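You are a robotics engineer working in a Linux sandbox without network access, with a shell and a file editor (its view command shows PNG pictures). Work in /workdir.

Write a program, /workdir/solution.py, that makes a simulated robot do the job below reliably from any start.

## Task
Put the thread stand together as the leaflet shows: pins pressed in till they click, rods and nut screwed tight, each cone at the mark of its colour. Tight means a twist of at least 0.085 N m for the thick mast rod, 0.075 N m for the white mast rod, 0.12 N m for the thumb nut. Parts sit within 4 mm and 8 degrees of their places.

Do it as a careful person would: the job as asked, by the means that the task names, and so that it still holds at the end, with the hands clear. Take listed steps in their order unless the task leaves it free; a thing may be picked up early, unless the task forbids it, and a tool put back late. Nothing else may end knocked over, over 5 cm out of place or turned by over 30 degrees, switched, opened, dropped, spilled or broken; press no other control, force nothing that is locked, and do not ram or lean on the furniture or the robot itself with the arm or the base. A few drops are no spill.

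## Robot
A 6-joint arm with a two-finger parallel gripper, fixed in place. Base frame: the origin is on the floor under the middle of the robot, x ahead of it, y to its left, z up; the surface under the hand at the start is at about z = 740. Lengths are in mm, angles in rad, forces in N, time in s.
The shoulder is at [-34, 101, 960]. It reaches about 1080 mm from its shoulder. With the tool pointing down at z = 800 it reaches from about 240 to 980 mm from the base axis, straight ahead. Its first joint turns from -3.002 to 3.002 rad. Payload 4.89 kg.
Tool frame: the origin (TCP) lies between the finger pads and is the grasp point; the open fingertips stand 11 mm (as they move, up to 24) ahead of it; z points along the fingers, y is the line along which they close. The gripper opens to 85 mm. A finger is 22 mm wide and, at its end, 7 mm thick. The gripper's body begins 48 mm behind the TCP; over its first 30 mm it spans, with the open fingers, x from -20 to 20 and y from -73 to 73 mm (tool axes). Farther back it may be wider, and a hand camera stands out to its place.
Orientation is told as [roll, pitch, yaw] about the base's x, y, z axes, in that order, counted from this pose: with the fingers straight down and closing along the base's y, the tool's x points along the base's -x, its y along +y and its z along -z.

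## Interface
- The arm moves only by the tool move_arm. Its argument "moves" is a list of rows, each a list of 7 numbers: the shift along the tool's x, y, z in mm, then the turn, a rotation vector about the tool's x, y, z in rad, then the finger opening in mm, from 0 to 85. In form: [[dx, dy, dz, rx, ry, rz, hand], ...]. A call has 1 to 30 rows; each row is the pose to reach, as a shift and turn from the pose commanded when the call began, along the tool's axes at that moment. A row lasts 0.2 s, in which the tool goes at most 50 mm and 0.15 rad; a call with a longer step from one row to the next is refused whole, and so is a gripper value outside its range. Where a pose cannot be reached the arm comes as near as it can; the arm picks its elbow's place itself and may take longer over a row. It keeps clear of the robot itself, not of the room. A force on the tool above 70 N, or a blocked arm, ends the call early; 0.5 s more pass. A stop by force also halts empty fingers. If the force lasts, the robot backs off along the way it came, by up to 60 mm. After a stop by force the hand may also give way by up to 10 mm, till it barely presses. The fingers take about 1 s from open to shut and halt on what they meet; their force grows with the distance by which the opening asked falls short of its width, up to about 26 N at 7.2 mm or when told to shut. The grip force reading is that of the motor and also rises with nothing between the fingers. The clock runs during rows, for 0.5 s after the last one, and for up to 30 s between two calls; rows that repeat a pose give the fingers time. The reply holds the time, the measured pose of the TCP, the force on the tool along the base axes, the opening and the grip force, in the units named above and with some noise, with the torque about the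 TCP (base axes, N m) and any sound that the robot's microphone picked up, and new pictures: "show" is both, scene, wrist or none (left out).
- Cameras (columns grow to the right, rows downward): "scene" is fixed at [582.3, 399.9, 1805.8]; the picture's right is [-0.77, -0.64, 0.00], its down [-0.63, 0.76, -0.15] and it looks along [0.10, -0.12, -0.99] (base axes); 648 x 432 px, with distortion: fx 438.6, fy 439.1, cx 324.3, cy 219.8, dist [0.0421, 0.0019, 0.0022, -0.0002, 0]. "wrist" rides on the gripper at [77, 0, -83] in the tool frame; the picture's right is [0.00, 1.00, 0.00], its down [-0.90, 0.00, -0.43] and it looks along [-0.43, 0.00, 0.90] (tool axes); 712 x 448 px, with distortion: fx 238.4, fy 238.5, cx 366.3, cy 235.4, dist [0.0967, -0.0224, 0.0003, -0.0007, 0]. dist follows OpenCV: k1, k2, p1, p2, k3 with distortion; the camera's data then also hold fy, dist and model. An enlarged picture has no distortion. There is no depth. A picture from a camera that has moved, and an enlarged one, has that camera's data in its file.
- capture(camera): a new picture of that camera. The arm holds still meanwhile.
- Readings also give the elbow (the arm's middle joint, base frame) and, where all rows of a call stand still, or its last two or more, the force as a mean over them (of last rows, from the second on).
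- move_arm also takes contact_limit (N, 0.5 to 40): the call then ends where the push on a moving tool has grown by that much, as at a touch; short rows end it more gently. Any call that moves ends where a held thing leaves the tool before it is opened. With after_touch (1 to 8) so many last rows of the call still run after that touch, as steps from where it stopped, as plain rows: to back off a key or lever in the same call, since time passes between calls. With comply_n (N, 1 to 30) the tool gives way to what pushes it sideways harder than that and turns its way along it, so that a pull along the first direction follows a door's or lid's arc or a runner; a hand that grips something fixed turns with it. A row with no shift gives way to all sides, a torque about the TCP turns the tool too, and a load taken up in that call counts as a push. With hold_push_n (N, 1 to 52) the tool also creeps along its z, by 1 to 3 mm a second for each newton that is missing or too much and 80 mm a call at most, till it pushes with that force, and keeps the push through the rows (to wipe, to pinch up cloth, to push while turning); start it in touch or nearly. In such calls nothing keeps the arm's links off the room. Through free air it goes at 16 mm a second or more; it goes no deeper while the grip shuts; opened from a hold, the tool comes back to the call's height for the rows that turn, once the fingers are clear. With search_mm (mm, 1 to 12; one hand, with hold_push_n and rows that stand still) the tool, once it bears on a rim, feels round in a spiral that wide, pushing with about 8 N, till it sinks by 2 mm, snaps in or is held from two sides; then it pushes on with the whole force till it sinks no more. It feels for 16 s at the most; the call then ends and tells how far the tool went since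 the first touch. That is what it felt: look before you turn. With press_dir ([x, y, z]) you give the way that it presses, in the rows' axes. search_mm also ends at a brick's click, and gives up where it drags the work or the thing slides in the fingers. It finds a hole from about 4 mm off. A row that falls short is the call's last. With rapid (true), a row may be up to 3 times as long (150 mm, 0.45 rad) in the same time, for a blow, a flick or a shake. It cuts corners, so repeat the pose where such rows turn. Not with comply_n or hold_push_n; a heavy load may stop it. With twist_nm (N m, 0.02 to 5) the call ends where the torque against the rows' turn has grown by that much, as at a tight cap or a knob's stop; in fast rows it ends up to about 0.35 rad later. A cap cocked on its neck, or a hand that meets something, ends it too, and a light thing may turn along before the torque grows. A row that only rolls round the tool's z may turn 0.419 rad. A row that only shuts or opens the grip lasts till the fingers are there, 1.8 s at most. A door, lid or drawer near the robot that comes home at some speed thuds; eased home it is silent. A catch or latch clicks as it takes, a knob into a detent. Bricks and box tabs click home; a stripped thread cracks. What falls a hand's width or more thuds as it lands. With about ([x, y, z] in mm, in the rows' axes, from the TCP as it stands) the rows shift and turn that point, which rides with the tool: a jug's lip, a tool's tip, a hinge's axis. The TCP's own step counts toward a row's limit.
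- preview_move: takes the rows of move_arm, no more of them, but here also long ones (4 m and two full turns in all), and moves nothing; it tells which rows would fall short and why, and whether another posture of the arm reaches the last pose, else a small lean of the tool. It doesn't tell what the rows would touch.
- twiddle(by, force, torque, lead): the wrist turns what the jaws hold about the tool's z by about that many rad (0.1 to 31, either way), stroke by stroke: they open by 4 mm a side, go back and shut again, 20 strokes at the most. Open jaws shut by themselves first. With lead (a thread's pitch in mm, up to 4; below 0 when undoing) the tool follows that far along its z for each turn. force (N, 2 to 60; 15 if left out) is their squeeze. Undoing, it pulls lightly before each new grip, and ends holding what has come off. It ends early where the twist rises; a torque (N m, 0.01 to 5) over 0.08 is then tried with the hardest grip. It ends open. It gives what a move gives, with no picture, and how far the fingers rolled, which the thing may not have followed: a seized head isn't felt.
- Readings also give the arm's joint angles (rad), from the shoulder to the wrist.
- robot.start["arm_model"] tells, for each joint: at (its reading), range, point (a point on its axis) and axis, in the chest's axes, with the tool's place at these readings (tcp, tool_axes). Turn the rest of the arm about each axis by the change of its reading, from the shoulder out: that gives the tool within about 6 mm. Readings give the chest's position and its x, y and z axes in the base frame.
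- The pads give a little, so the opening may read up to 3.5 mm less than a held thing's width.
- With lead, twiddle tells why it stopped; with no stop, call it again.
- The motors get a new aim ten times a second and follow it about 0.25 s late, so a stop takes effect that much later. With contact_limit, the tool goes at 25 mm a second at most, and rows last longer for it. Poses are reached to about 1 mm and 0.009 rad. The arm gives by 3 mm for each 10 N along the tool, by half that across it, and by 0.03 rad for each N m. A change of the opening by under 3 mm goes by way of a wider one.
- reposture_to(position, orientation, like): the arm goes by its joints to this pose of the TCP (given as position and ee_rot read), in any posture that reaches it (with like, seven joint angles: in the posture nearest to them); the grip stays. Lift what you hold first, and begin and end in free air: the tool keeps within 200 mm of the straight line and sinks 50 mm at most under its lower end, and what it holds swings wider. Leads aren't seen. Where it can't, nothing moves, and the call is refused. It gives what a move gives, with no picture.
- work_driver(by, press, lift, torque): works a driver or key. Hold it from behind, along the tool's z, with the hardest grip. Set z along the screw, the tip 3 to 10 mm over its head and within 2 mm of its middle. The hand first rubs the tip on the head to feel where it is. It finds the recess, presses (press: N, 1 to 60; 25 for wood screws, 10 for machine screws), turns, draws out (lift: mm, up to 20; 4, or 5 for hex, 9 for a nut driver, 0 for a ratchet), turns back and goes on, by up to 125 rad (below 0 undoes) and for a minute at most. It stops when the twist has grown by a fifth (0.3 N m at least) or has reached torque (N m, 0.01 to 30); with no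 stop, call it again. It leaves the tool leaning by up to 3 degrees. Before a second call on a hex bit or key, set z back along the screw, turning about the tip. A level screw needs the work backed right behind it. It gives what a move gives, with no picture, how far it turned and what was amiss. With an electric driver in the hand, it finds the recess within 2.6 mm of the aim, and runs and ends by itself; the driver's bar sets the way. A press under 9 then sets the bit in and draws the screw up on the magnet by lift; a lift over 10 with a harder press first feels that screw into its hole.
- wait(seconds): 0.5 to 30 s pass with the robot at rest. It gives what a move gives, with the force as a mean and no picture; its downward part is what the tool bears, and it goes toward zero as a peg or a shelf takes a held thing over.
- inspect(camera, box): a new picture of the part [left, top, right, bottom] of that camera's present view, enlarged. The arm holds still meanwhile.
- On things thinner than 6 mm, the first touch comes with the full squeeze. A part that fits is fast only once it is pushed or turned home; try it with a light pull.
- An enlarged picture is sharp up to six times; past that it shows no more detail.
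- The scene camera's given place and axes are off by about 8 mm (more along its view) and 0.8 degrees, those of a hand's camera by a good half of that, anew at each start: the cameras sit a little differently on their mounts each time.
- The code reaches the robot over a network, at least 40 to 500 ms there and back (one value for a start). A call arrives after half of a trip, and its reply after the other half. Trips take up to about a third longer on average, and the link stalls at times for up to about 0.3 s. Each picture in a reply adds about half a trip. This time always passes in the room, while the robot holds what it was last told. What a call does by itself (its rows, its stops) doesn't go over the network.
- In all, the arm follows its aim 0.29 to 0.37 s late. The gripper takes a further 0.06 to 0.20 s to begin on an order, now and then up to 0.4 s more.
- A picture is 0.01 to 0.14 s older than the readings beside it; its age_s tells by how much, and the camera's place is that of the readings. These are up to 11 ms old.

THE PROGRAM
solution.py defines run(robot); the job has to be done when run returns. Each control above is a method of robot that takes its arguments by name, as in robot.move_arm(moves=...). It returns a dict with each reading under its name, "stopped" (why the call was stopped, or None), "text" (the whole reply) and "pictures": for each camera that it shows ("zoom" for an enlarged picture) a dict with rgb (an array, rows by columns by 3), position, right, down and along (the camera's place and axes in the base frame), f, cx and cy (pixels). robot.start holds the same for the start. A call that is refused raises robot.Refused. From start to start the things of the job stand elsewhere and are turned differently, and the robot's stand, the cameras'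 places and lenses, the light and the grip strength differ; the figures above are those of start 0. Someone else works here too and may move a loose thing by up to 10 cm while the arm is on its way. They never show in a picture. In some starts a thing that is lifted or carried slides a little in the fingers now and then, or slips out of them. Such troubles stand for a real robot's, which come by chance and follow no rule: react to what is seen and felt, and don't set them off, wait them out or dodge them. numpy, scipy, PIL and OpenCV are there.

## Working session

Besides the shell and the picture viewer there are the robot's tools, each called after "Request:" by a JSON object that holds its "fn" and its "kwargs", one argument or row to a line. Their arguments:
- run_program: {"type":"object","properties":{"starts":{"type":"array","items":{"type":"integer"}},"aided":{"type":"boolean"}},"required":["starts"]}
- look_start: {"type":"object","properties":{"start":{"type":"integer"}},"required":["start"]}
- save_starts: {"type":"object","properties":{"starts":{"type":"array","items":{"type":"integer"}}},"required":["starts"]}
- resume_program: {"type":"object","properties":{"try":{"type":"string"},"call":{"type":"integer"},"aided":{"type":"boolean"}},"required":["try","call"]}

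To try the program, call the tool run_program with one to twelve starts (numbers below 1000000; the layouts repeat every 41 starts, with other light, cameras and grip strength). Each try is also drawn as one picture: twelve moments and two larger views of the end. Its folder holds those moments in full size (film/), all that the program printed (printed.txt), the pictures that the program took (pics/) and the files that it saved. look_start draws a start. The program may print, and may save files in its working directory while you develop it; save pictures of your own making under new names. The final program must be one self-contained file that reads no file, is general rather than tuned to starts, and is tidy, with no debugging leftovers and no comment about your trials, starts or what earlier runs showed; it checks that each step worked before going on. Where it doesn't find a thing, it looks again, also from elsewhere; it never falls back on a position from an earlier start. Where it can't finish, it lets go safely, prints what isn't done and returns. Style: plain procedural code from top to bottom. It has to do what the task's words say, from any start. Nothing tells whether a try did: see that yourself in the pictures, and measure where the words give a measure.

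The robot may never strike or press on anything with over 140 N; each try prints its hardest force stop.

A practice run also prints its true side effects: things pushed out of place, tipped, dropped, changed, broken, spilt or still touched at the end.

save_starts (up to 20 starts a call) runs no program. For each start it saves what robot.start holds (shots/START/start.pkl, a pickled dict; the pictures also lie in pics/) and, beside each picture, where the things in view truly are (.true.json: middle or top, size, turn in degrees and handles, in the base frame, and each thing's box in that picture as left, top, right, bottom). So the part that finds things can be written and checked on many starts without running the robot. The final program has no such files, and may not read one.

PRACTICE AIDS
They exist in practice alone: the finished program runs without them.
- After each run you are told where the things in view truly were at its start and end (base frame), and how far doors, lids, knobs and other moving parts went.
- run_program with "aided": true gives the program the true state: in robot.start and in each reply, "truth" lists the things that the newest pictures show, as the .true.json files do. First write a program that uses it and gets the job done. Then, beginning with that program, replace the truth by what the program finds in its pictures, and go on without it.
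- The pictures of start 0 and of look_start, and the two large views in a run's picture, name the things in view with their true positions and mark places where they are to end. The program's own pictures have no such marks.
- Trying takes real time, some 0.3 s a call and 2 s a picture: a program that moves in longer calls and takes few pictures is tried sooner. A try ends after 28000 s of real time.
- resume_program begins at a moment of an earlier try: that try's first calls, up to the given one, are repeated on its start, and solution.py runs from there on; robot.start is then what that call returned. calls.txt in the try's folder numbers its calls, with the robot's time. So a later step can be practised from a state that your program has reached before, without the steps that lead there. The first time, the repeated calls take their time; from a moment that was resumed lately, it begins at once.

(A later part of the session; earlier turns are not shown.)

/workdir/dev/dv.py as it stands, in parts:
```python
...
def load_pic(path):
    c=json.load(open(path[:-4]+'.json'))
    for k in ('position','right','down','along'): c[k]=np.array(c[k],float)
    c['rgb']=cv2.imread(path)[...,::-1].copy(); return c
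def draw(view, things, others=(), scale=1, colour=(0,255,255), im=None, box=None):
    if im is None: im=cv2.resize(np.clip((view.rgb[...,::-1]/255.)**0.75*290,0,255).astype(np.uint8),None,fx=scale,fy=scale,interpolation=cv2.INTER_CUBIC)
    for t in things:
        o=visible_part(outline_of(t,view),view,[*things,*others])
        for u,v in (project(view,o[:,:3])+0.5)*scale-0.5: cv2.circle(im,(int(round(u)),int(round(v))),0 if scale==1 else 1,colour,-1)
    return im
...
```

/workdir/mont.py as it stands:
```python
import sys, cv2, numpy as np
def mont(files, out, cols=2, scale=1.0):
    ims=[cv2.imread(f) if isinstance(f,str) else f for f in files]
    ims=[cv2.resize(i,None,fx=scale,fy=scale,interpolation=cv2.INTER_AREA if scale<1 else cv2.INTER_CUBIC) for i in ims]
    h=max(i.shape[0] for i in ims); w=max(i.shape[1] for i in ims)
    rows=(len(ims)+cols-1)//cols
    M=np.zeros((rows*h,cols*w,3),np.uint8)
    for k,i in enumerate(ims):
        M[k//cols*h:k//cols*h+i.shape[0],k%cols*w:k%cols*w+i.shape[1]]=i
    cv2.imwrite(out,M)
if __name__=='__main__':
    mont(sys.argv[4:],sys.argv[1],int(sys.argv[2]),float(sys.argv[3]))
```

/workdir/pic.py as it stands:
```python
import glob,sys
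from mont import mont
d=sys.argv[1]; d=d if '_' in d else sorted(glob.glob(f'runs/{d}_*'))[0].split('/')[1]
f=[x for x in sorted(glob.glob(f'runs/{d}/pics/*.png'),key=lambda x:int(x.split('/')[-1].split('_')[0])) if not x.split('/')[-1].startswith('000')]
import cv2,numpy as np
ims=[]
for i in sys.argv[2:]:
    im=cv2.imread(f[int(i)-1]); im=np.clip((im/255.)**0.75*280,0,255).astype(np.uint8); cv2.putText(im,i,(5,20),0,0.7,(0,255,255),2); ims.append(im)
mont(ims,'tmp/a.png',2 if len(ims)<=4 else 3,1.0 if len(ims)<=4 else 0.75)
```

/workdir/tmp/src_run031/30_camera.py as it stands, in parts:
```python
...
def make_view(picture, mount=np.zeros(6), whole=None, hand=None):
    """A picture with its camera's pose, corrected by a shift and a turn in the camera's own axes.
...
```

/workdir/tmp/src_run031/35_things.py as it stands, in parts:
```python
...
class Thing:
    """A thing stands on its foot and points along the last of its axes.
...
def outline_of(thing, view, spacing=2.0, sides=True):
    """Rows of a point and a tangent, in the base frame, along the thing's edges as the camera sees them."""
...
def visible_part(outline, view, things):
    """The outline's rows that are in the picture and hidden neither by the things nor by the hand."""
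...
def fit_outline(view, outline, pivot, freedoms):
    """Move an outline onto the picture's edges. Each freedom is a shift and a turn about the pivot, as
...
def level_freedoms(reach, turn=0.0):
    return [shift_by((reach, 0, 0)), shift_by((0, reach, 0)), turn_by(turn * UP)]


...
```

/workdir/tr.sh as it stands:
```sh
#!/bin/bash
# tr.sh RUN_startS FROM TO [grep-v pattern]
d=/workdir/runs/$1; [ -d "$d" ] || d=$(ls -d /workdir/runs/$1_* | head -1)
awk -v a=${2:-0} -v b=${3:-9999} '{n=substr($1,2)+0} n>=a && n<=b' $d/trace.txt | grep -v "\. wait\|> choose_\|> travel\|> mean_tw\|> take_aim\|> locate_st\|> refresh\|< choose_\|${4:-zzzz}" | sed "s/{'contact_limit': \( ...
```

Request:
{"fn": "run_program", "kwargs": {
  "starts": [19,8,44,22],
  "aided": true
}}

```text
start 19: the program ran to its end; ended at 2719 s after 1155 calls; force stops 0; side effects: none; picture: runs/033_start19/film.png
truly, at the start (base frame, mm): thread stand base middle [278.0, 636.0, 754.0], turned -72.0 degrees; cone holder middle [107.0, 891.0, 758.0], turned -166.0 degrees; red thread cone middle [218.0, 936.0, 782.0], turned 138.0 degrees; cone holder middle [230.0, 832.0, 758.0], turned -58.0 degrees; green thread cone middle [335.0, 825.0, 782.0], turned 99.0 degrees; cone holder middle [303.0, 919.0, 758.0], turned -68.0 degrees; blue thread cone middle [86.0, 755.0, 782.0], turned 94.0 degrees; thread guide ring middle [268.0, 345.0, 746.0], turned -8.0 degrees; spool pin middle [379.0, 477.0, 780.0], turned -60.0 degrees; spool pin middle [418.0, 500.0, 780.0], turned -60.0 degrees; spool pin middle [457.0, 522.0, 780.0], turned -60.0 degrees; thick mast rod middle [504.0, 550.0, 793.0], turned -60.0 degrees; white mast rod middle [552.0, 578.0, 793.0], turned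 -60.0 degrees; thumb nut middle [547.0, 439.0, 748.0], turned -88.0 degrees
truly, at the end (base frame, mm): thread stand base middle [279.0, 636.0, 754.0], turned -71.0 degrees; red thread cone middle [240.0, 670.0, 798.0], turned -180.0 degrees; green thread cone middle [269.0, 586.0, 798.0], turned 95.0 degrees; blue thread cone middle [327.0, 652.0, 798.0], turned 73.0 degrees; thread guide ring middle [279.0, 637.0, 923.0], turned 79.0 degrees; spool pin middle [240.0, 671.0, 780.0], turned 165.0 degrees; thick mast rod middle [279.0, 636.0, 805.0], turned -166.0 degrees; white mast rod middle [279.0, 636.0, 890.0], turned 30.0 degrees; thumb nut middle [279.0, 636.0, 937.0], turned 14.0 degrees; pin block middle [465.0, 528.0, 750.0], turned -60.0 degrees
truly, parts that move: pink kit box right side turns from 90 (shut) to 0 (open) degrees: -0 at the start, -0 to -0 on the way, -0 at the end; pink kit box right front ear turns from 90 (shut) to 0 (open) degrees: -0 at the start, -0 to -0 on the way, -0 at the end; pink kit box inner wall turns from 90 (shut) to 0 (open) degrees: 0 at the start, 0 to 0 on the way, 0 at the end; pink kit box right back ear turns from 90 (shut) to 0 (open) degrees: 0 at the start, 0 to 0 on the way, 0 at the end; pink kit box front wall turns from 90 (shut) to 0 (open) degrees: -0 at the start, -0 to -0 on the way, -0 at the end; pink kit box wall top turns from 90 (shut) to 0 (open) degrees: -0 at the start, -0 to -0 on the way, -0 at the end; pink kit box left front ear turns from 90 (shut) to 0 (open) degrees: -0 at the start, -0 to -0 on the way, -0 at the end; pink kit box back wall turns from 90 (shut) to 0 (open) degrees: -0 at the start, -0 to -0 on the way, -0 at the end
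Trying again: the thick rod slipped out of the fingers.
Trying again: the thick rod has to be gripped anew.
Trying again: the thick rod has to be gripped anew.
Trying again: the pin slipped out of the fingers.
Trying again: there is no room to grip the pin.
Trying again: the pin has to be gripped anew.
Trying again: the pin slipped out of the fingers.
Trying again: there is no room to grip the pin.
Trying again: the holder slipped out of the fingers.
Trying again: the holder has to be gripped anew.
Trying again: the nut slipped out of the fingers.
The thread stand is assembled.

start 8: the program ran to its end; ended at 3117 s after 1328 calls; force stops 0; side effects: none; picture: runs/033_start8/film.png
truly, at the start (base frame, mm): thread stand base middle [565.0, -235.0, 754.0], turned 72.0 degrees; cone holder middle [916.0, -320.0, 758.0], turned 47.0 degrees; red thread cone middle [798.0, -297.0, 782.0], turned -105.0 degrees; cone holder middle [866.0, -227.0, 758.0], turned 108.0 degrees; green thread cone middle [777.0, -438.0, 782.0], turned -23.0 degrees; cone holder middle [773.0, -82.0, 758.0], turned -156.0 degrees; blue thread cone middle [753.0, -165.0, 782.0], turned 122.0 degrees; thread guide ring middle [354.0, -360.0, 746.0], turned -165.0 degrees; spool pin middle [517.0, -427.0, 780.0], turned -158.0 degrees; spool pin middle [534.0, -468.0, 780.0], turned -158.0 degrees; spool pin middle [550.0, -510.0, 780.0], turned -158.0 degrees; thick mast rod middle [571.0, -561.0, 793.0], turned -158.0 degrees; white mast rod middle [591.0, -612.0, 793.0], turned -158.0 degrees; thumb nut middle [554.0, -693.0, 748.0], turned -171.0 degrees
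truly, at the end (base frame, mm): thread stand base middle [565.0, -236.0, 754.0], turned 71.0 degrees; cone holder middle [516.0, -219.0, 774.0], turned -58.0 degrees; red thread cone middle [576.0, -287.0, 798.0], turned -116.0 degrees; cone holder middle [605.0, -202.0, 774.0], turned -134.0 degrees; green thread cone middle [604.0, -202.0, 798.0], turned 24.0 degrees; cone holder middle [576.0, -287.0, 774.0], turned -133.0 degrees; blue thread cone middle [516.0, -219.0, 798.0], turned 52.0 degrees; thread guide ring middle [565.0, -235.0, 923.0], turned -139.0 degrees; spool pin middle [604.0, -201.0, 780.0], turned -92.0 degrees; thick mast rod middle [565.0, -236.0, 805.0], turned -158.0 degrees; white mast rod middle [565.0, -236.0, 890.0], turned -85.0 degrees; thumb nut middle [565.0, -236.0, 937.0], turned 35.0 degrees
truly, parts that move: pink kit box inner wall turns from 90 (shut) to 0 (open) degrees: 0 at the start, 0 to 0 on the way, 0 at the end; pink kit box wall top turns from 90 (shut) to 0 (open) degrees: -0 at the start, -0 to -0 on the way, -0 at the end; pink kit box right front ear turns from 90 (shut) to 0 (open) degrees: -0 at the start, -0 to -0 on the way, -0 at the end; pink kit box front wall turns from 90 (shut) to 0 (open) degrees: -0 at the start, -0 to -0 on the way, -0 at the end; pink kit box left front ear turns from 90 (shut) to 0 (open) degrees: -0 at the start, -0 to -0 on the way, -0 at the end; pink kit box left side turns from 90 (shut) to 0 (open) degrees: -0 at the start, -0 to -0 on the way, -0 at the end; pink kit box right side turns from 90 (shut) to 0 (open) degrees: -0 at the start, -0 to -0 on the way, -0 at the end
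Trying again: the thick rod slipped out of the fingers.
Trying again: there is no room to grip the thick rod.
Trying again: the thick rod has to be gripped anew.
Trying again: the pin slipped out of the fingers.
Trying again: there is no room to grip the pin.
Trying again: the pin has to be gripped anew.
Trying again: the pin is not where it was seen.
Trying again: the pin has to be gripped anew.
Trying again: the pin slipped out of the fingers.
Trying again: there is no room to grip the pin.
Trying again: the pin has to be gripped anew.
Trying again: the holder slipped out of the fingers.
Trying again: the holder has to be gripped anew.
Trying again: the holder slipped out of the fingers.
Trying again: the blue cone slipped out of the fingers.
Trying again: the blue cone has to be gripped anew.
Trying again: the nut slipped out of the fingers.
The thread stand is assembled.

start 44: the program ran to its end; ended at 1905 s after 821 calls; force stops 0; side effects: none; picture: runs/033_start44/film.png
truly, at the start (base frame, mm): thread stand base middle [713.0, 355.0, 754.0], turned -104.0 degrees; cone holder middle [764.0, 609.0, 758.0], turned -162.0 degrees; red thread cone middle [826.0, 549.0, 782.0], turned -104.0 degrees; cone holder middle [650.0, 589.0, 758.0], turned -170.0 degrees; green thread cone middle [963.0, 557.0, 782.0], turned 95.0 degrees; cone holder middle [548.0, 423.0, 758.0], turned 154.0 degrees; blue thread cone middle [481.0, 527.0, 782.0], turned 65.0 degrees; thread guide ring middle [531.0, 85.0, 746.0], turned -56.0 degrees; spool pin middle [620.0, 191.0, 780.0], turned -99.0 degrees; spool pin middle [664.0, 184.0, 780.0], turned -99.0 degrees; spool pin middle [708.0, 177.0, 780.0], turned -99.0 degrees; thick mast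 rod middle [763.0, 169.0, 793.0], turned -99.0 degrees; white mast rod middle [817.0, 160.0, 793.0], turned -99.0 degrees; thumb nut middle [829.0, 68.0, 748.0], turned -68.0 degrees; pink kit box inner wall middle [662.0, -53.0, 741.0], turned to 0.0 degrees (shut 90.0, open 0.0); pink kit box wall top middle [658.0, -79.0, 741.0], turned to -0.0 degrees (shut 90.0, open 0.0)
truly, at the end (base frame, mm): thread stand base middle [713.0, 354.0, 754.0], turned -103.0 degrees; red thread cone middle [697.0, 403.0, 798.0], turned -154.0 degrees; green thread cone middle [678.0, 317.0, 798.0], turned 127.0 degrees; blue thread cone middle [763.0, 341.0, 798.0], turned 142.0 degrees; thread guide ring middle [554.0, 290.0, 746.0], turned 7.0 degrees; thick mast rod middle [713.0, 354.0, 805.0], turned -14.0 degrees; white mast rod middle [713.0, 354.0, 890.0], turned -16.0 degrees; thumb nut middle [829.0, 68.0, 748.0], turned -68.0 degrees; pin block middle [718.0, 175.0, 750.0], turned -99.0 degrees; pink kit box right front ear middle [555.0, -88.0, 741.0], turned to -0.0 degrees (shut 90.0, open 0.0)
truly, parts that move: pink kit box inner wall turns from 90 (shut) to 0 (open) degrees: 0 at the start, 0 to 0 on the way, 0 at the end; pink kit box wall top turns from 90 (shut) to 0 (open) degrees: -0 at the start, -0 to -0 on the way, -0 at the end; pink kit box right front ear turns from 90 (shut) to 0 (open) degrees: -0 at the start, -0 to -0 on the way, -0 at the end; pink kit box right side turns from 90 (shut) to 0 (open) degrees: -0 at the start, -0 to -0 on the way, -0 at the end; pink kit box front wall turns from 90 (shut) to 0 (open) degrees: -0 at the start, -0 to -0 on the way, -0 at the end; pink kit box left front ear turns from 90 (shut) to 0 (open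) degrees: -0 at the start, -0 to -0 on the way, -0 at the end
Trying again: the pin slipped out of the fingers.
Trying again: there is no room to grip the pin.
Trying again: the pin has to be gripped anew.
Trying again: the holder slipped out of the fingers.
Trying again: there is no room to grip the holder.
Trying again: the holder has to be gripped anew.
Trying again: the holder is not where it was seen.
Trying again: the blue cone slipped out of the fingers.
Trying again: the hand met something on its way.
Trying again: the base does not show in the picture.
Trying again: the base does not show in the picture.
Trying again: the base does not show in the picture.
Trying again: the base does not show in the picture.
Trying again: the base does not show in the picture.
Trying again: the base does not show in the picture.
Trying again: the base does not show in the picture.
Trying again: the base does not show in the picture.
Trying again: the base does not show in the picture.
Stopped: the base does not show in the picture. Not done: ring, nut.

start 22: the program ran to its end; ended at 3155 s after 1373 calls; force stops 0; side effects: none; picture: runs/033_start22/film.png
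truly, at the start (base frame, mm): thread stand base middle [661.0, 258.0, 754.0], turned -129.0 degrees; cone holder middle [744.0, 400.0, 758.0], turned 174.0 degrees; red thread cone middle [680.0, 478.0, 782.0], turned -29.0 degrees; cone holder middle [472.0, 438.0, 758.0], turned -159.0 degrees; green thread cone middle [838.0, 457.0, 782.0], turned -93.0 degrees; cone holder middle [600.0, 463.0, 758.0], turned -36.0 degrees; blue thread cone middle [524.0, 543.0, 782.0], turned 119.0 degrees; thread guide ring middle [381.0, 45.0, 746.0], turned 81.0 degrees; spool pin middle [549.0, 121.0, 780.0], turned -99.0 degrees; spool pin middle [593.0, 114.0, 780.0], turned -99.0 degrees; spool pin middle [638.0, 107.0, 780.0], turned -99.0 degrees; thick mast rod middle [692.0, 98.0, 793.0], turned -99.0 degrees; white mast rod middle [746.0, 89.0, 793.0], turned -99.0 degrees; thumb nut middle [782.0, -7.0, 748.0], turned 22.0 degrees; pin block middle [648.0, 105.0, 750.0], turned -99.0 degrees
truly, at the end (base frame, mm): thread stand base middle [661.0, 258.0, 754.0], turned -129.0 degrees; red thread cone middle [670.0, 309.0, 798.0], turned -80.0 degrees; green thread cone middle [613.0, 240.0, 798.0], turned -104.0 degrees; blue thread cone middle [702.0, 225.0, 798.0], turned 81.0 degrees; thread guide ring middle [661.0, 257.0, 923.0], turned 140.0 degrees; spool pin middle [669.0, 309.0, 780.0], turned 87.0 degrees; thick mast rod middle [661.0, 258.0, 805.0], turned -15.0 degrees; white mast rod middle [661.0, 258.0, 890.0], turned -16.0 degrees; thumb nut middle [661.0, 258.0, 937.0], turned 96.0 degrees; pin block middle [648.0, 106.0, 750.0], turned -99.0 degrees; pink kit box inner wall middle [591.0, -124.0, 741.0], turned to 0.0 degrees (shut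 90.0, open 0.0); pink kit box right front ear middle [484.0, -159.0, 741.0], turned to -0.0 degrees (shut 90.0, open 0.0)
truly, parts that move: pink kit box inner wall turns from 90 (shut) to 0 (open) degrees: 0 at the start, 0 to 0 on the way, 0 at the end; pink kit box right front ear turns from 90 (shut) to 0 (open) degrees: -0 at the start, -0 to -0 on the way, -0 at the end; pink kit box wall top turns from 90 (shut) to 0 (open) degrees: -0 at the start, -0 to -0 on the way, -0 at the end; pink kit box front wall turns from 90 (shut) to 0 (open) degrees: -0 at the start, -0 to -0 on the way, -0 at the end; pink kit box left front ear turns from 90 (shut) to 0 (open) degrees: -0 at the start, -0 to -0 on the way, -0 at the end; pink kit box right side turns from 90 (shut) to 0 (open) degrees: -0 at the start, -0 to -0 on the way, -0 at the end; pink kit box left side turns from 90 (shut) to 0 (open) degrees: -0 at the start, -0 to -0 on the way, -0 at the end
Trying again: the pin slipped out of the fingers.
Trying again: there is no room to grip the pin.
Trying again: the pin slipped out of the fingers.
Trying again: there is no room to grip the pin.
Trying again: the pin has to be gripped anew.
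Trying again: the pin is not where it was seen.
Trying again: the holder slipped out of the fingers.
Trying again: the holder has to be gripped anew.
Trying again: the holder slipped out of the fingers.
Trying again: there is no room to grip the holder.
Trying again: the holder has to be gripped anew.
Trying again: the holder slipped out of the fingers.
Trying again: the red cone slipped out of the fingers.
Trying again: the nut slipped out of the fingers.
The thread stand is assembled.
```

```bash
cd /workdir; n=$(grep -n "> do_step ring" runs/033_start44/trace.txt | head -1 | sed 's/.*\[\([0-9]*\)\].*/\1/'); echo $n; ./tr.sh 033_start44 $((n-6)) 9999 | head -70; grep "hand met" runs/033_start44/trace.txt | head; grep -A12 "> do_step ring" runs/033_start44/trace.txt | head -5 >/dev/null
```

```text
778
[773] < mean_twist 0.185 8s
[774] m 1 p=[711.9 352.7 901.6] F=[-0.02 0.3 -0.05] w=36.3 
[775] m 17 L6 p=[711.7 352.7 979.3] F=[0.4 -0.8 -0.2] w=36.3 
[775] < screw_tight None 185s
[775] > check_seated white rod
[776] m 8 p=[712.6 353.2 1009.5] F=[-0.3 -0.2 -0.1] w=36.3 
[777] confirm pic 188 <base done [714. 353.2 739.8] lean0.0> q=0.51 moved=[ 1. -0.3 0. ] true-est=[-1. 0.8 0.2] ttilt=0
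[778] confirm pic 189 <white rod seated [713.2 353.3 840.8] lean0.0> q=0.93 moved=[-0.6 0.2 0. ] true-est=[-0.2 0.7 1.2] ttilt=0
[778] < do_step None 248s
[778] > do_step ring
[778] > pick_up <ring loose [531.4 83.3 739.8] lean0.0>
[779] m 1 p=[712.6 353.2 1009.4] F=[0.08 -0.07 -0.1] w=35.7 
[779] > grasp_or_make_room <ring loose [531.4 83.3 739.8] lean0.0>
[779] < grasp_or_make_room [5.311 0.000 0 0 35] 0s
[780] m 13 p=[536.1 78.2 866.9] F=[-0.8 0.4 0.0] w=35.7 
[781] confirm pic 190 <ring loose [531.1 83.3 739.8] lean0.0> q=0.75 moved=[-0.3 0.1 0. ] true-est=[-0.1 1.7 0.2] ttilt=0
[782] confirm pic 191 <ring loose [531.2 83.9 739.8] lean0.0> q=0.67 moved=[0. 0.6 0. ] true-est=[-0.2 1.1 0.2] ttilt=0
[782] > grasp_or_make_room <ring loose [531.2 83.9 739.8] lean0.0>
[782] < grasp_or_make_room [5.311 0.000 0 0 35] 0s
[783] m 17 L6 p=[534.7 78.8 790.8] F=[-0.2 -0.2 0.2] w=35.7 
[784] confirm pic 192 <ring loose [531.4 83.9 739.8] lean0.0> q=0.70 moved=[0.2 0. 0. ] true-est=[-0.4 1.1 0.2] ttilt=0
[785] m 6 L4 p=[534.6 78.7 765.3] F=[0.9 0.4 0.2] w=35.7 
[786] m 1 p=[534.6 78.7 765.4] F=[0.22 0.0 0.07] w=25.9 
[787] m 6 L6 p=[534.8 78.9 790.0] F=[1.7 0.2 -0.8] w=25.9 
[787] > seat_part ring
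[788] m 19 L6 p=[534.4 79.0 877.3] F=[-0.1 0.2 -1.0] w=25.9 
[789] m 17 p=[717.2 357.7 1011.9] F=[-0.2 -0.2 -0.5] w=25.9 
[790] UNCONFIRMED pic 193 <base done [714. 353.2 739.8] lean0.0> q=0.47 moved=[0. 0. 0.] true-est=[-1. 0.8 0.2] ttilt=0
[791] ! locate_stand the base does not show in the picture
[791] ! seat_part the base does not show in the picture
[791] ! do_step the base does not show in the picture
[791] > do_step ring
[791] > seat_part ring
[792] UNCONFIRMED pic 195 <base done [714. 353.2 739.8] lean0.0> q=0.49 moved=[0. 0. 0.] true-est=[-1. 0.8 0.2] ttilt=0
[793] ! locate_stand the base does not show in the picture
[793] ! seat_part the base does not show in the picture
[793] ! do_step the base does not show in the picture
[793] > do_step ring
[793] > seat_part ring
[794] UNCONFIRMED pic 197 <base done [714. 353.2 739.8] lean0.0> q=0.43 moved=[0. 0. 0.] true-est=[-1. 0.8 0.2] ttilt=0
[795] ! locate_stand the base does not show in the picture
[795] ! seat_part the base does not show in the picture
[795] ! do_step the base does not show in the picture
[795] > do_step ring
[795] > seat_part ring
[796] UNCONFIRMED pic 199 <base done [714. 353.2 739.8] lean0.0> q=0.48 moved=[0. 0. 0.] true-est=[-1. 0.8 0.2] ttilt=0
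[797] ! locate_stand the base does not show in the picture
[797] ! seat_part the base does not show in the picture
[797] ! do_step the base does not show in the picture
[797] > do_step ring
[797] > seat_part ring
[798] UNCONFIRMED pic 201 <base done [714. 353.2 739.8] lean0.0> q=0.45 moved=[0. 0. 0.] true-est=[-1. 0.8 0.2] ttilt=0
[799] ! locate_stand the base does not show in the picture
[799] ! seat_part the base does not show in the picture
[799] ! do_step the base does not show in the picture
[799] > do_step ring
[799] > seat_part ring
[800] UNCONFIRMED pic 203 <base done [714. 353.2 739.8] lean0.0> q=0.50 moved=[0. 0. 0.] true-est=[-1. 0.8 0.2] ttilt=0
[801] ! locate_stand the base does not show in the picture
[801] ! seat_part the base does not show in the picture
[801] ! do_step the base does not show in the picture
[801] > do_step ring
[801] > seat_part ring
[802] UNCONFIRMED pic 205 <base done [714. 353.2 739.8] lean0.0> q=0.47 moved=[0. 0. 0.] true-est=[-1. 0.8 0.2] ttilt=0
[803] ! locate_stand the base does not show in the picture
[803] ! seat_part the base does not show in the picture
[803] ! do_step the base does not show in the picture
[803] > do_step ring
[803] > seat_part ring
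[804] UNCONFIRMED pic 207 <base done [714. 353.2 739.8] lean0.0> q=0.44 moved=[0. 0. 0.] true-est=[-1. 0.8 0.2] ttilt=0
[629] ! do_step the hand met something on its way
```

View /workdir/runs/033_start44/film.png

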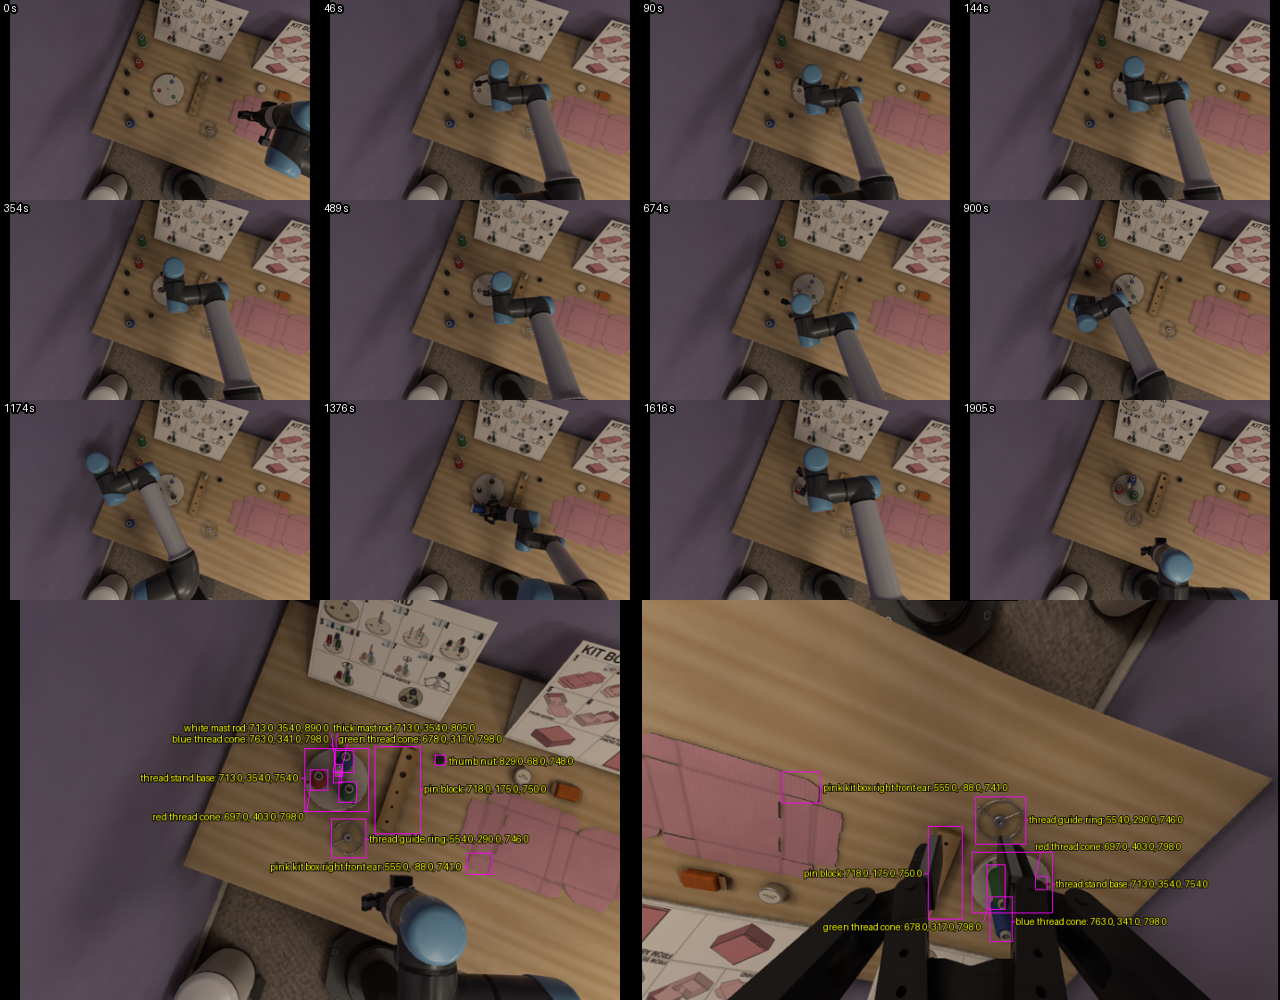

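```bash
cd /workdir && grep "<base done" runs/033_start44/trace.txt | cut -c1-150 | head -30; ./tr.sh 033_start44 590 660 | grep -v "^\[[0-9]*\] m " | head -50; for d in runs/029_* runs/031_* runs/032_* runs/033_*; do echo $d $(grep "<base done" $d/trace.txt | sed 's/.*q=\([0-9.]*\).*/\1/' | tail -7); done; python3 pic.py 033_start44 188 193 194 189
```

```text
[41]       confirm pic 18 <base done [713.3 353.8 739.8] lean0.0> q=0.97 moved=[0.2 0.1 0. ] true-est=[-0.3  1.2  0.2] ttilt=0 tyaw=-104.0
[133]       confirm pic 21 <base done [713.2 353.3 739.8] lean0.0> q=0.80 moved=[-0.1 -0.5  0. ] true-est=[-0.2  0.7  0.2] ttilt=0 tyaw=-103.0
[146]       confirm pic 26 <base done [713.4 353.5 739.8] lean0.0> q=0.91 moved=[0.2 0.2 0. ] true-est=[-0.4  0.5  0.2] ttilt=0 tyaw=-103.0
[183]       confirm pic 32 <base done [712.8 353.5 739.8] lean0.0> q=0.95 moved=[-0.6 -0.   0. ] true-est=[0.2 0.5 0.2] ttilt=0 tyaw=-103.0
[307]       confirm pic 69 <base done [712.9 353.5 739.8] lean0.0> q=0.86 moved=[ 0.1 -0.   0. ] true-est=[0.1 0.5 0.2] ttilt=0 tyaw=-103.0
[345]       confirm pic 76 <base done [713.2 353.7 739.8] lean0.0> q=0.84 moved=[0.2 0.1 0. ] true-est=[-0.2  0.3  0.2] ttilt=0 tyaw=-103.0
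[467]       confirm pic 116 <base done [712.8 353.8 739.8] lean0.0> q=0.80 moved=[-0.4  0.1  0. ] true-est=[0.2 0.2 0.2] ttilt=0 tyaw=-103.0
[530]       confirm pic 140 <base done [713.  353.4 739.8] lean0.0> q=0.77 moved=[ 0.3 -0.4  0. ] true-est=[-0.   0.6  0.2] ttilt=0 tyaw=-103.0
[602]       confirm pic 163 <base done [713.  353.6 739.8] lean0.0> q=0.69 moved=[-0.1  0.2  0. ] true-est=[0.  0.4 0.2] ttilt=0 tyaw=-103.0
[632]       confirm pic 169 <base done [713.4 353.1 739.8] lean0.0> q=0.64 moved=[ 0.4 -0.5  0. ] true-est=[-0.4  0.9  0.2] ttilt=0 tyaw=-103.0
[657]       UNCONFIRMED pic 176 <base done [713.4 353.1 739.8] lean0.0> q=0.45 moved=[0. 0. 0.] true-est=[-0.4  0.9  0.2] ttilt=0 tyaw=-103.0
[679]       confirm pic 183 <base done [712.9 353.5 739.8] lean0.0> q=0.64 moved=[-0.2  0.4  0. ] true-est=[0.1 0.5 0.2] ttilt=0 tyaw=-103.0
[777]       confirm pic 188 <base done [714.  353.2 739.8] lean0.0> q=0.51 moved=[ 1.  -0.3  0. ] true-est=[-1.   0.8  0.2] ttilt=0 tyaw=-103.0
[790]       UNCONFIRMED pic 193 <base done [714.  353.2 739.8] lean0.0> q=0.47 moved=[0. 0. 0.] true-est=[-1.   0.8  0.2] ttilt=0 tyaw=-103.0
[792]       UNCONFIRMED pic 195 <base done [714.  353.2 739.8] lean0.0> q=0.49 moved=[0. 0. 0.] true-est=[-1.   0.8  0.2] ttilt=0 tyaw=-103.0
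[794]       UNCONFIRMED pic 197 <base done [714.  353.2 739.8] lean0.0> q=0.43 moved=[0. 0. 0.] true-est=[-1.   0.8  0.2] ttilt=0 tyaw=-103.0
[796]       UNCONFIRMED pic 199 <base done [714.  353.2 739.8] lean0.0> q=0.48 moved=[0. 0. 0.] true-est=[-1.   0.8  0.2] ttilt=0 tyaw=-103.0
[798]       UNCONFIRMED pic 201 <base done [714.  353.2 739.8] lean0.0> q=0.45 moved=[0. 0. 0.] true-est=[-1.   0.8  0.2] ttilt=0 tyaw=-103.0
[800]       UNCONFIRMED pic 203 <base done [714.  353.2 739.8] lean0.0> q=0.50 moved=[0. 0. 0.] true-est=[-1.   0.8  0.2] ttilt=0 tyaw=-103.0
[802]       UNCONFIRMED pic 205 <base done [714.  353.2 739.8] lean0.0> q=0.47 moved=[0. 0. 0.] true-est=[-1.   0.8  0.2] ttilt=0 tyaw=-103.0
[804]       UNCONFIRMED pic 207 <base done [714.  353.2 739.8] lean0.0> q=0.44 moved=[0. 0. 0.] true-est=[-1.   0.8  0.2] ttilt=0 tyaw=-103.0
[806]       UNCONFIRMED pic 209 <base done [714.  353.2 739.8] lean0.0> q=0.46 moved=[0. 0. 0.] true-est=[-1.   0.8  0.2] ttilt=0 tyaw=-103.0
[808]       UNCONFIRMED pic 211 <base done [714.  353.2 739.8] lean0.0> q=0.45 moved=[0. 0. 0.] true-est=[-1.   0.8  0.2] ttilt=0 tyaw=-103.0
[590] confirm pic 161 <blue cone loose [589. 425.7 764.8] lean93.8> q=0.67 moved=[0.1 0.6 0. ] true-est=[-0.1 -0.3 0.1] ttilt=94
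[591] confirm pic 162 <blue cone loose [589. 425.3 764.8] lean93.8> q=0.75 moved=[ 0.1 -0.4 0. ] true-est=[-0.1 0.1 0.1] ttilt=94
[591] > grasp_or_make_room <blue cone loose [589. 425.3 764.8] lean93.8>
[591] < grasp_or_make_room [-1.594 -1.050 0 16.000 68] 0s
[596] > seat_part blue cone
[602] confirm pic 163 <base done [713. 353.6 739.8] lean0.0> q=0.69 moved=[-0.1 0.2 0. ] true-est=[0. 0.4 0.2] ttilt=0
[603] INHAND pic 164 blue cone q0 0.61 q 0.79 moved [0.9 0.6 0.4] lean 0.9 true-est [-0.4 -0.7 0.3] tilt 0
[603] > feel_into_place blue cone
[604] RIM pic 165 q=0.97 seen-model [-0.9 -1.5 0. ] model true-est=[-0.5 -0.5 1.2] ttilt=178
[604] > touch_down [762.6 339.9 814.8] 1.850 15
[606] < touch_down 14.766 4s
[606] > follow_chamfer 806.790
[606] > slide_down blue cone
[610] < slide_down True 7s
[610] < feel_into_place True 11s
[610] > let_go seated
[612] < seat_part None 26s
[612] > check_seated blue cone
[613] confirm pic 166 <blue cone seated [762.7 339.6 756.3] lean0.0> q=0.90 moved=[-0.8 -2. 0. ] true-est=[ 0.3 1.4 -0.8] ttilt=0
[613] < do_step None 72s
[613] > do_step red cone
[613] > pick_up <red cone loose [825.9 548.1 739.8] lean0.0>
[614] > grasp_or_make_room <red cone loose [825.9 548.1 739.8] lean0.0>
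[614] < grasp_or_make_room [0.478 0.150 0 0 68] 0s
[616] confirm pic 167 <red cone loose [825.9 548. 739.8] lean0.0> q=0.85 moved=[ 0. -0.1 0. ] true-est=[ 0.1 1. -0.3] ttilt=0
[617] confirm pic 168 <red cone loose [825.8 547.9 739.8] lean0.0> q=0.96 moved=[-0.2 -0.2 0. ] true-est=[ 0.2 1.1 -0.3] ttilt=0
[617] > grasp_or_make_room <red cone loose [825.8 547.9 739.8] lean0.0>
[617] < grasp_or_make_room [0.478 0.150 0 0 68] 0s
[629] ! do_step the hand met something on its way
[629] > do_step red cone
[629] > seat_part red cone
[632] confirm pic 169 <base done [713.4 353.1 739.8] lean0.0> q=0.64 moved=[ 0.4 -0.5 0. ] true-est=[-0.4 0.9 0.2] ttilt=0
[633] INHAND pic 170 red cone q0 0.37 q 0.84 moved [-1. -1. 6.7] lean 1.8 true-est [-0.1 0.2 -0. ] tilt 2
[633] > feel_into_place red cone
[634] RIM pic 171 q=0.77 seen-model [-3.1 -1. 0. ] model true-est=[-0.9 -0.6 0.2] ttilt=4
[634] > touch_down [696.1 401.2 814.8] -0.487 15
[636] < touch_down 14.807 3s
[636] > follow_chamfer 806.784
[636] > slide_down red cone
[640] < slide_down True 7s
[640] < feel_into_place True 11s
[640] > let_go seated
[642] > check_seated red cone
[643] confirm pic 172 <red cone seated [697. 402.5 756.3] lean0.0> q=0.95 moved=[-1.7 -0.3 0. ] true-est=[ 0. 0.5 -0.8] ttilt=0
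[643] > do_step green cone
[643] > pick_up <green cone loose [966.5 554.2 739.8] lean0.0>
[644] > grasp_or_make_room <green cone loose [966.5 554.2 739.8] lean0.0>
[644] < grasp_or_make_room [-2.370 -0.750 0 0 68] 0s
[646] UNCONFIRMED pic 173 <green cone loose [966.5 554.2 739.8] lean0.0> q=0.74 moved=[0. 0. 0.] true-est=[-3.5 2.8 -0.3] ttilt=0
[647] confirm pic 174 <green cone loose [962.9 556.7 739.8] lean0.0> q=0.88 moved=[-3.5 2.6 0. ] true-est=[ 0.1 0.3 -0.3] ttilt=0
runs/029_start20 0.71 0.70 0.76 0.71 0.60 0.65 0.68
runs/029_start21 0.77 0.78 0.78 0.73 0.67 0.68 0.69
runs/029_start22 0.73 0.78 0.69 0.66 0.69 0.63 0.64
runs/029_start23 0.72 0.80 0.74 0.72 0.69 0.67 0.70
runs/029_start24 0.59 0.73 0.73 0.70 0.66 0.65 0.67
runs/029_start25 0.70 0.73 0.71 0.59 0.44 0.64 0.66
runs/029_start26 0.78 0.82 0.78 0.72 0.67 0.68 0.70
runs/029_start27
runs/029_start28 0.78 0.77 0.74 0.71 0.67 0.70 0.72
runs/029_start29 0.73 0.73 0.76 0.79 0.64 0.68 0.70
runs/029_start30 0.67 0.72 0.77 0.70 0.65 0.68 0.71
runs/029_start31 0.69 0.72 0.76 0.69 0.62 0.68 0.69
runs/031_start32 0.71 0.76 0.71 0.75 0.67 0.62 0.65
runs/031_start33 0.72 0.77 0.80 0.76 0.65 0.71 0.74
runs/031_start34 0.63 0.79 0.68 0.67 0.65 0.60 0.61
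runs/031_start35 0.74 0.74 0.65 0.73 0.64 0.62 0.64
runs/031_start36 0.63 0.81 0.73 0.69 0.71 0.67 0.70
runs/031_start37 0.68 0.77 0.73 0.68 0.63 0.65 0.67
runs/031_start38 0.68 0.76 0.76 0.70 0.66 0.70 0.75
runs/031_start39 0.72 0.79 0.79 0.74 0.68 0.67 0.70
runs/031_start40 0.72 0.76 0.75 0.74 0.63 0.65 0.67
runs/031_start68 0.73 0.82 0.77 0.76 0.68 0.73 0.77
runs/031_start69 0.65 0.76 0.77 0.69 0.61 0.68 0.70
runs/031_start99 0.84 0.80 0.75 0.68 0.65 0.67 0.69
runs/032_start19 0.74 0.68 0.77 0.75 0.83 0.80 0.76
runs/032_start35 0.81 0.73 0.76 0.62 0.70 0.67 0.68
runs/032_start36 0.66 0.78 0.71 0.72 0.63 0.64 0.66
runs/032_start8 0.97 0.77 0.87 0.89
runs/033_start19 0.76 0.83 0.78 0.75 0.69 0.69 0.69
runs/033_start22 0.86 0.85 0.78 0.73 0.77 0.66 0.68
runs/033_start44 0.48 0.45 0.50 0.47 0.44 0.46 0.45
runs/033_start8 0.75 0.74 0.74 0.75 0.66 0.64 0.66
```

View /workdir/tmp/a.png

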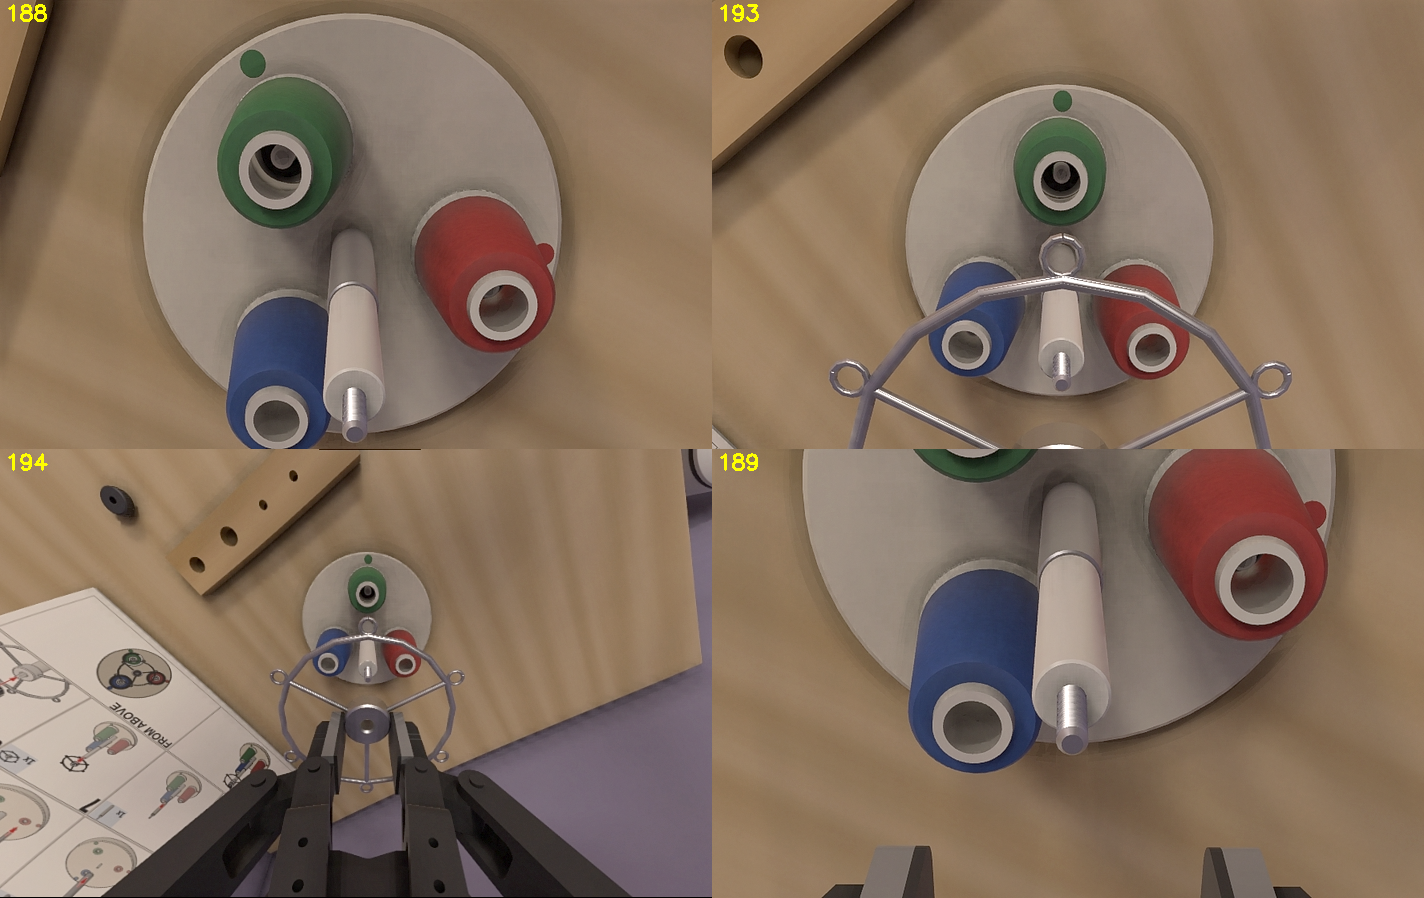

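```bash
cd /workdir && cat dev/dv.py | head -50; ls runs/033_start44/grip* | tail -3
```

```text
"""dev helper: exec the source pieces"""
import glob, pickle, json, sys, os, time
sys.path.insert(0,'/workdir')
for f in sorted(glob.glob('/workdir/src/*.py')):
    exec(compile(open(f).read(), f, 'exec'))
make_thing=Thing
np.set_printoptions(precision=2, suppress=True, linewidth=170)
from mont import mont
def load_pic(path):
    c=json.load(open(path[:-4]+'.json'))
    for k in ('position','right','down','along'): c[k]=np.array(c[k],float)
    c['rgb']=cv2.imread(path)[...,::-1].copy(); return c
def draw(view, things, others=(), scale=1, colour=(0,255,255), im=None, box=None):
    if im is None: im=cv2.resize(np.clip((view.rgb[...,::-1]/255.)**0.75*290,0,255).astype(np.uint8),None,fx=scale,fy=scale,interpolation=cv2.INTER_CUBIC)
    for t in things:
        o=visible_part(outline_of(t,view),view,[*things,*others])
        for u,v in (project(view,o[:,:3])+0.5)*scale-0.5: cv2.circle(im,(int(round(u)),int(round(v))),0 if scale==1 else 1,colour,-1)
    return im
def crop(im,view,thing,scale=1,size=(420,420)):
    c=(project(view,point_on(thing,thing.shape.height/2))+0.5)*scale
    return cv2.getRectSubPix(im,size,(float(c[0]),float(c[1])))
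KIND={'thread stand base':'base','cone holder':'holder','thread guide ring':'ring','spool pin':'pin','thick mast rod':'thick rod','white mast rod':'white rod','thumb nut':'nut','pin block':'rack'}
def true_things(truth):
    out=[]
    for t in truth:
        k=KIND.get(t['name'],'cone' if t['name'].endswith('thread cone') else None)
        if k is None: continue
        yaw=np.radians(t['yaw']+{'base':210,'rack':90}.get(k,0))
        out.append(Thing(k,[*t['centre'][:2],t['foot_top_z'][0]],turned(yaw),t['name'].split()[0] if k=='cone' else None))
    return out
runs/033_start44/grip184.pkl
runs/033_start44/grip186.pkl
runs/033_start44/grip213.pkl
```

```bash
cd /workdir && cat > dev/t_stand.py <<'EOF'
exec(open('dev/dv.py').read())
def pics(run): return [x for x in sorted(glob.glob(f'runs/{run}/pics/*.png'),key=lambda x:int(x.split('/')[-1].split('_')[0])) if not x.split('/')[-1].startswith('000')]
def thing_of(d):
    t=Thing(d['kind'],d['foot'],d['axes'],d['colour'],d['place']); return t
if __name__=='__main__':
    g=pickle.load(open('runs/033_start44/grip213.pkl','rb')); things=[thing_of(d) for d in g['others']]
    stand=[t for t in things if t.place in('done','seated')]; base=stand[0]
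    for t in stand: print(t.name,t.foot,(t.foot-base.foot)@base.axes,t.axes[:,2])
    ims=[]
    for n in (188,193):
        v=make_view(load_pic(pics('033_start44')[n-1]),g['mount'],g['whole'])
        for t in stand:
            o=visible_part(outline_of(t,v),v,stand); print(n,t.name,len(o),round(fit_outline(v,o,t.foot,level_freedoms(0.01))[1],2),fit_outline(v,o,t.foot,level_freedoms(4,0.05*(t is base))))
        ims.append(draw(v,stand,scale=2))
    cv2.imwrite('tmp/a.png',np.vstack([i[:,200:1250] for i in ims]))
EOF
python3 dev/t_stand.py
```

```text
base [713.96 353.2  739.79] [0. 0. 0.] [0. 0. 1.]
thick rod [713.81 353.16 755.79] [ 0.01  0.16 16.  ] [0. 0. 1.]
pin [698.49 402.84 744.79] [52.  0.  5.] [ 0.01 -0.01  1.  ]
pin [678.71 314.98 744.79] [-26.    45.03   5.  ] [0.01 0.   1.  ]
pin [764.69 341.78 744.79] [-26.   -45.03   5.  ] [-0. -0.  1.]
holder [679.04 314.19 755.79] [-26.85  44.95  16.  ] [0. 0. 1.]
holder [698.3  402.37 755.79] [51.61  0.31 16.  ] [0. 0. 1.]
holder [764.55 340.82 755.79] [-26.88 -44.61  16.  ] [0. 0. 1.]
red cone [696.93 402.38 756.29] [52.02  1.62 16.5 ] [0. 0. 1.]
green cone [678.78 316.94 756.29] [-24.15  44.38  16.5 ] [0. 0. 1.]
blue cone [763.86 339.7  756.29] [-27.74 -43.62  16.5 ] [0. 0. 1.]
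white rod [713.19 353.33 840.79] [  0.35   0.7  101.  ] [0. 0. 1.]
188 base 86 0.38 (array([-0.8 , -0.06,  0.  ,  0.  ,  0.  , -0.01]), 0.9767441860465116)
188 thick rod 47 0.91 (array([-0. ,  0.2,  0. ,  0. ,  0. ,  0. ]), 0.9787234042553191)
188 pin 0 0.0 (array([0., 0., 0., 0., 0., 0.]), 0.0)
188 pin 0 0.0 (array([0., 0., 0., 0., 0., 0.]), 0.0)
188 pin 0 0.0 (array([0., 0., 0., 0., 0., 0.]), 0.0)
188 holder 0 0.0 (array([0., 0., 0., 0., 0., 0.]), 0.0)
188 holder 0 0.0 (array([0., 0., 0., 0., 0., 0.]), 0.0)
188 holder 0 0.0 (array([0., 0., 0., 0., 0., 0.]), 0.0)
188 red cone 245 0.86 (array([ 0.19, -0.12,  0.  ,  0.  ,  0.  ,  0.  ]), 0.8979591836734694)
188 green cone 244 0.32 (array([-0.06, -1.38,  0.  ,  0.  ,  0.  ,  0.  ]), 0.7909836065573771)
188 blue cone 186 0.37 (array([-0.93,  0.74,  0.  ,  0.  ,  0.  ,  0.  ]), 0.8318088813634661)
188 white rod 80 0.92 (array([-0.02, -0.01,  0.  ,  0.  ,  0.  ,  0.  ]), 0.9246580994058368)
193 base 76 0.26 (array([-1.02,  0.03,  0.  ,  0.  ,  0.  , -0.01]), 0.9605263157894737)
193 thick rod 45 0.33 (array([-0.7 , -0.09,  0.  ,  0.  ,  0.  ,  0.  ]), 0.4666666666666667)
193 pin 0 0.0 (array([0., 0., 0., 0., 0., 0.]), 0.0)
193 pin 0 0.0 (array([0., 0., 0., 0., 0., 0.]), 0.0)
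193 pin 0 0.0 (array([0., 0., 0., 0., 0., 0.]), 0.0)
193 holder 0 0.0 (array([0., 0., 0., 0., 0., 0.]), 0.0)
193 holder 0 0.0 (array([0., 0., 0., 0., 0., 0.]), 0.0)
193 holder 0 0.0 (array([0., 0., 0., 0., 0., 0.]), 0.0)
193 red cone 246 0.82 (array([-0.02, -0.09,  0.  ,  0.  ,  0.  ,  0.  ]), 0.8046857208818219)
193 green cone 248 0.35 (array([-0.22, -1.31,  0.  ,  0.  ,  0.  ,  0.  ]), 0.8006305270812512)
193 blue cone 246 0.25 (array([-1.09,  0.8 ,  0.  ,  0.  ,  0.  ,  0.  ]), 0.8180215700694691)
193 white rod 77 0.76 (array([-0.24,  0.17,  0.  ,  0.  ,  0.  ,  0.  ]), 0.8102516539670874)
```

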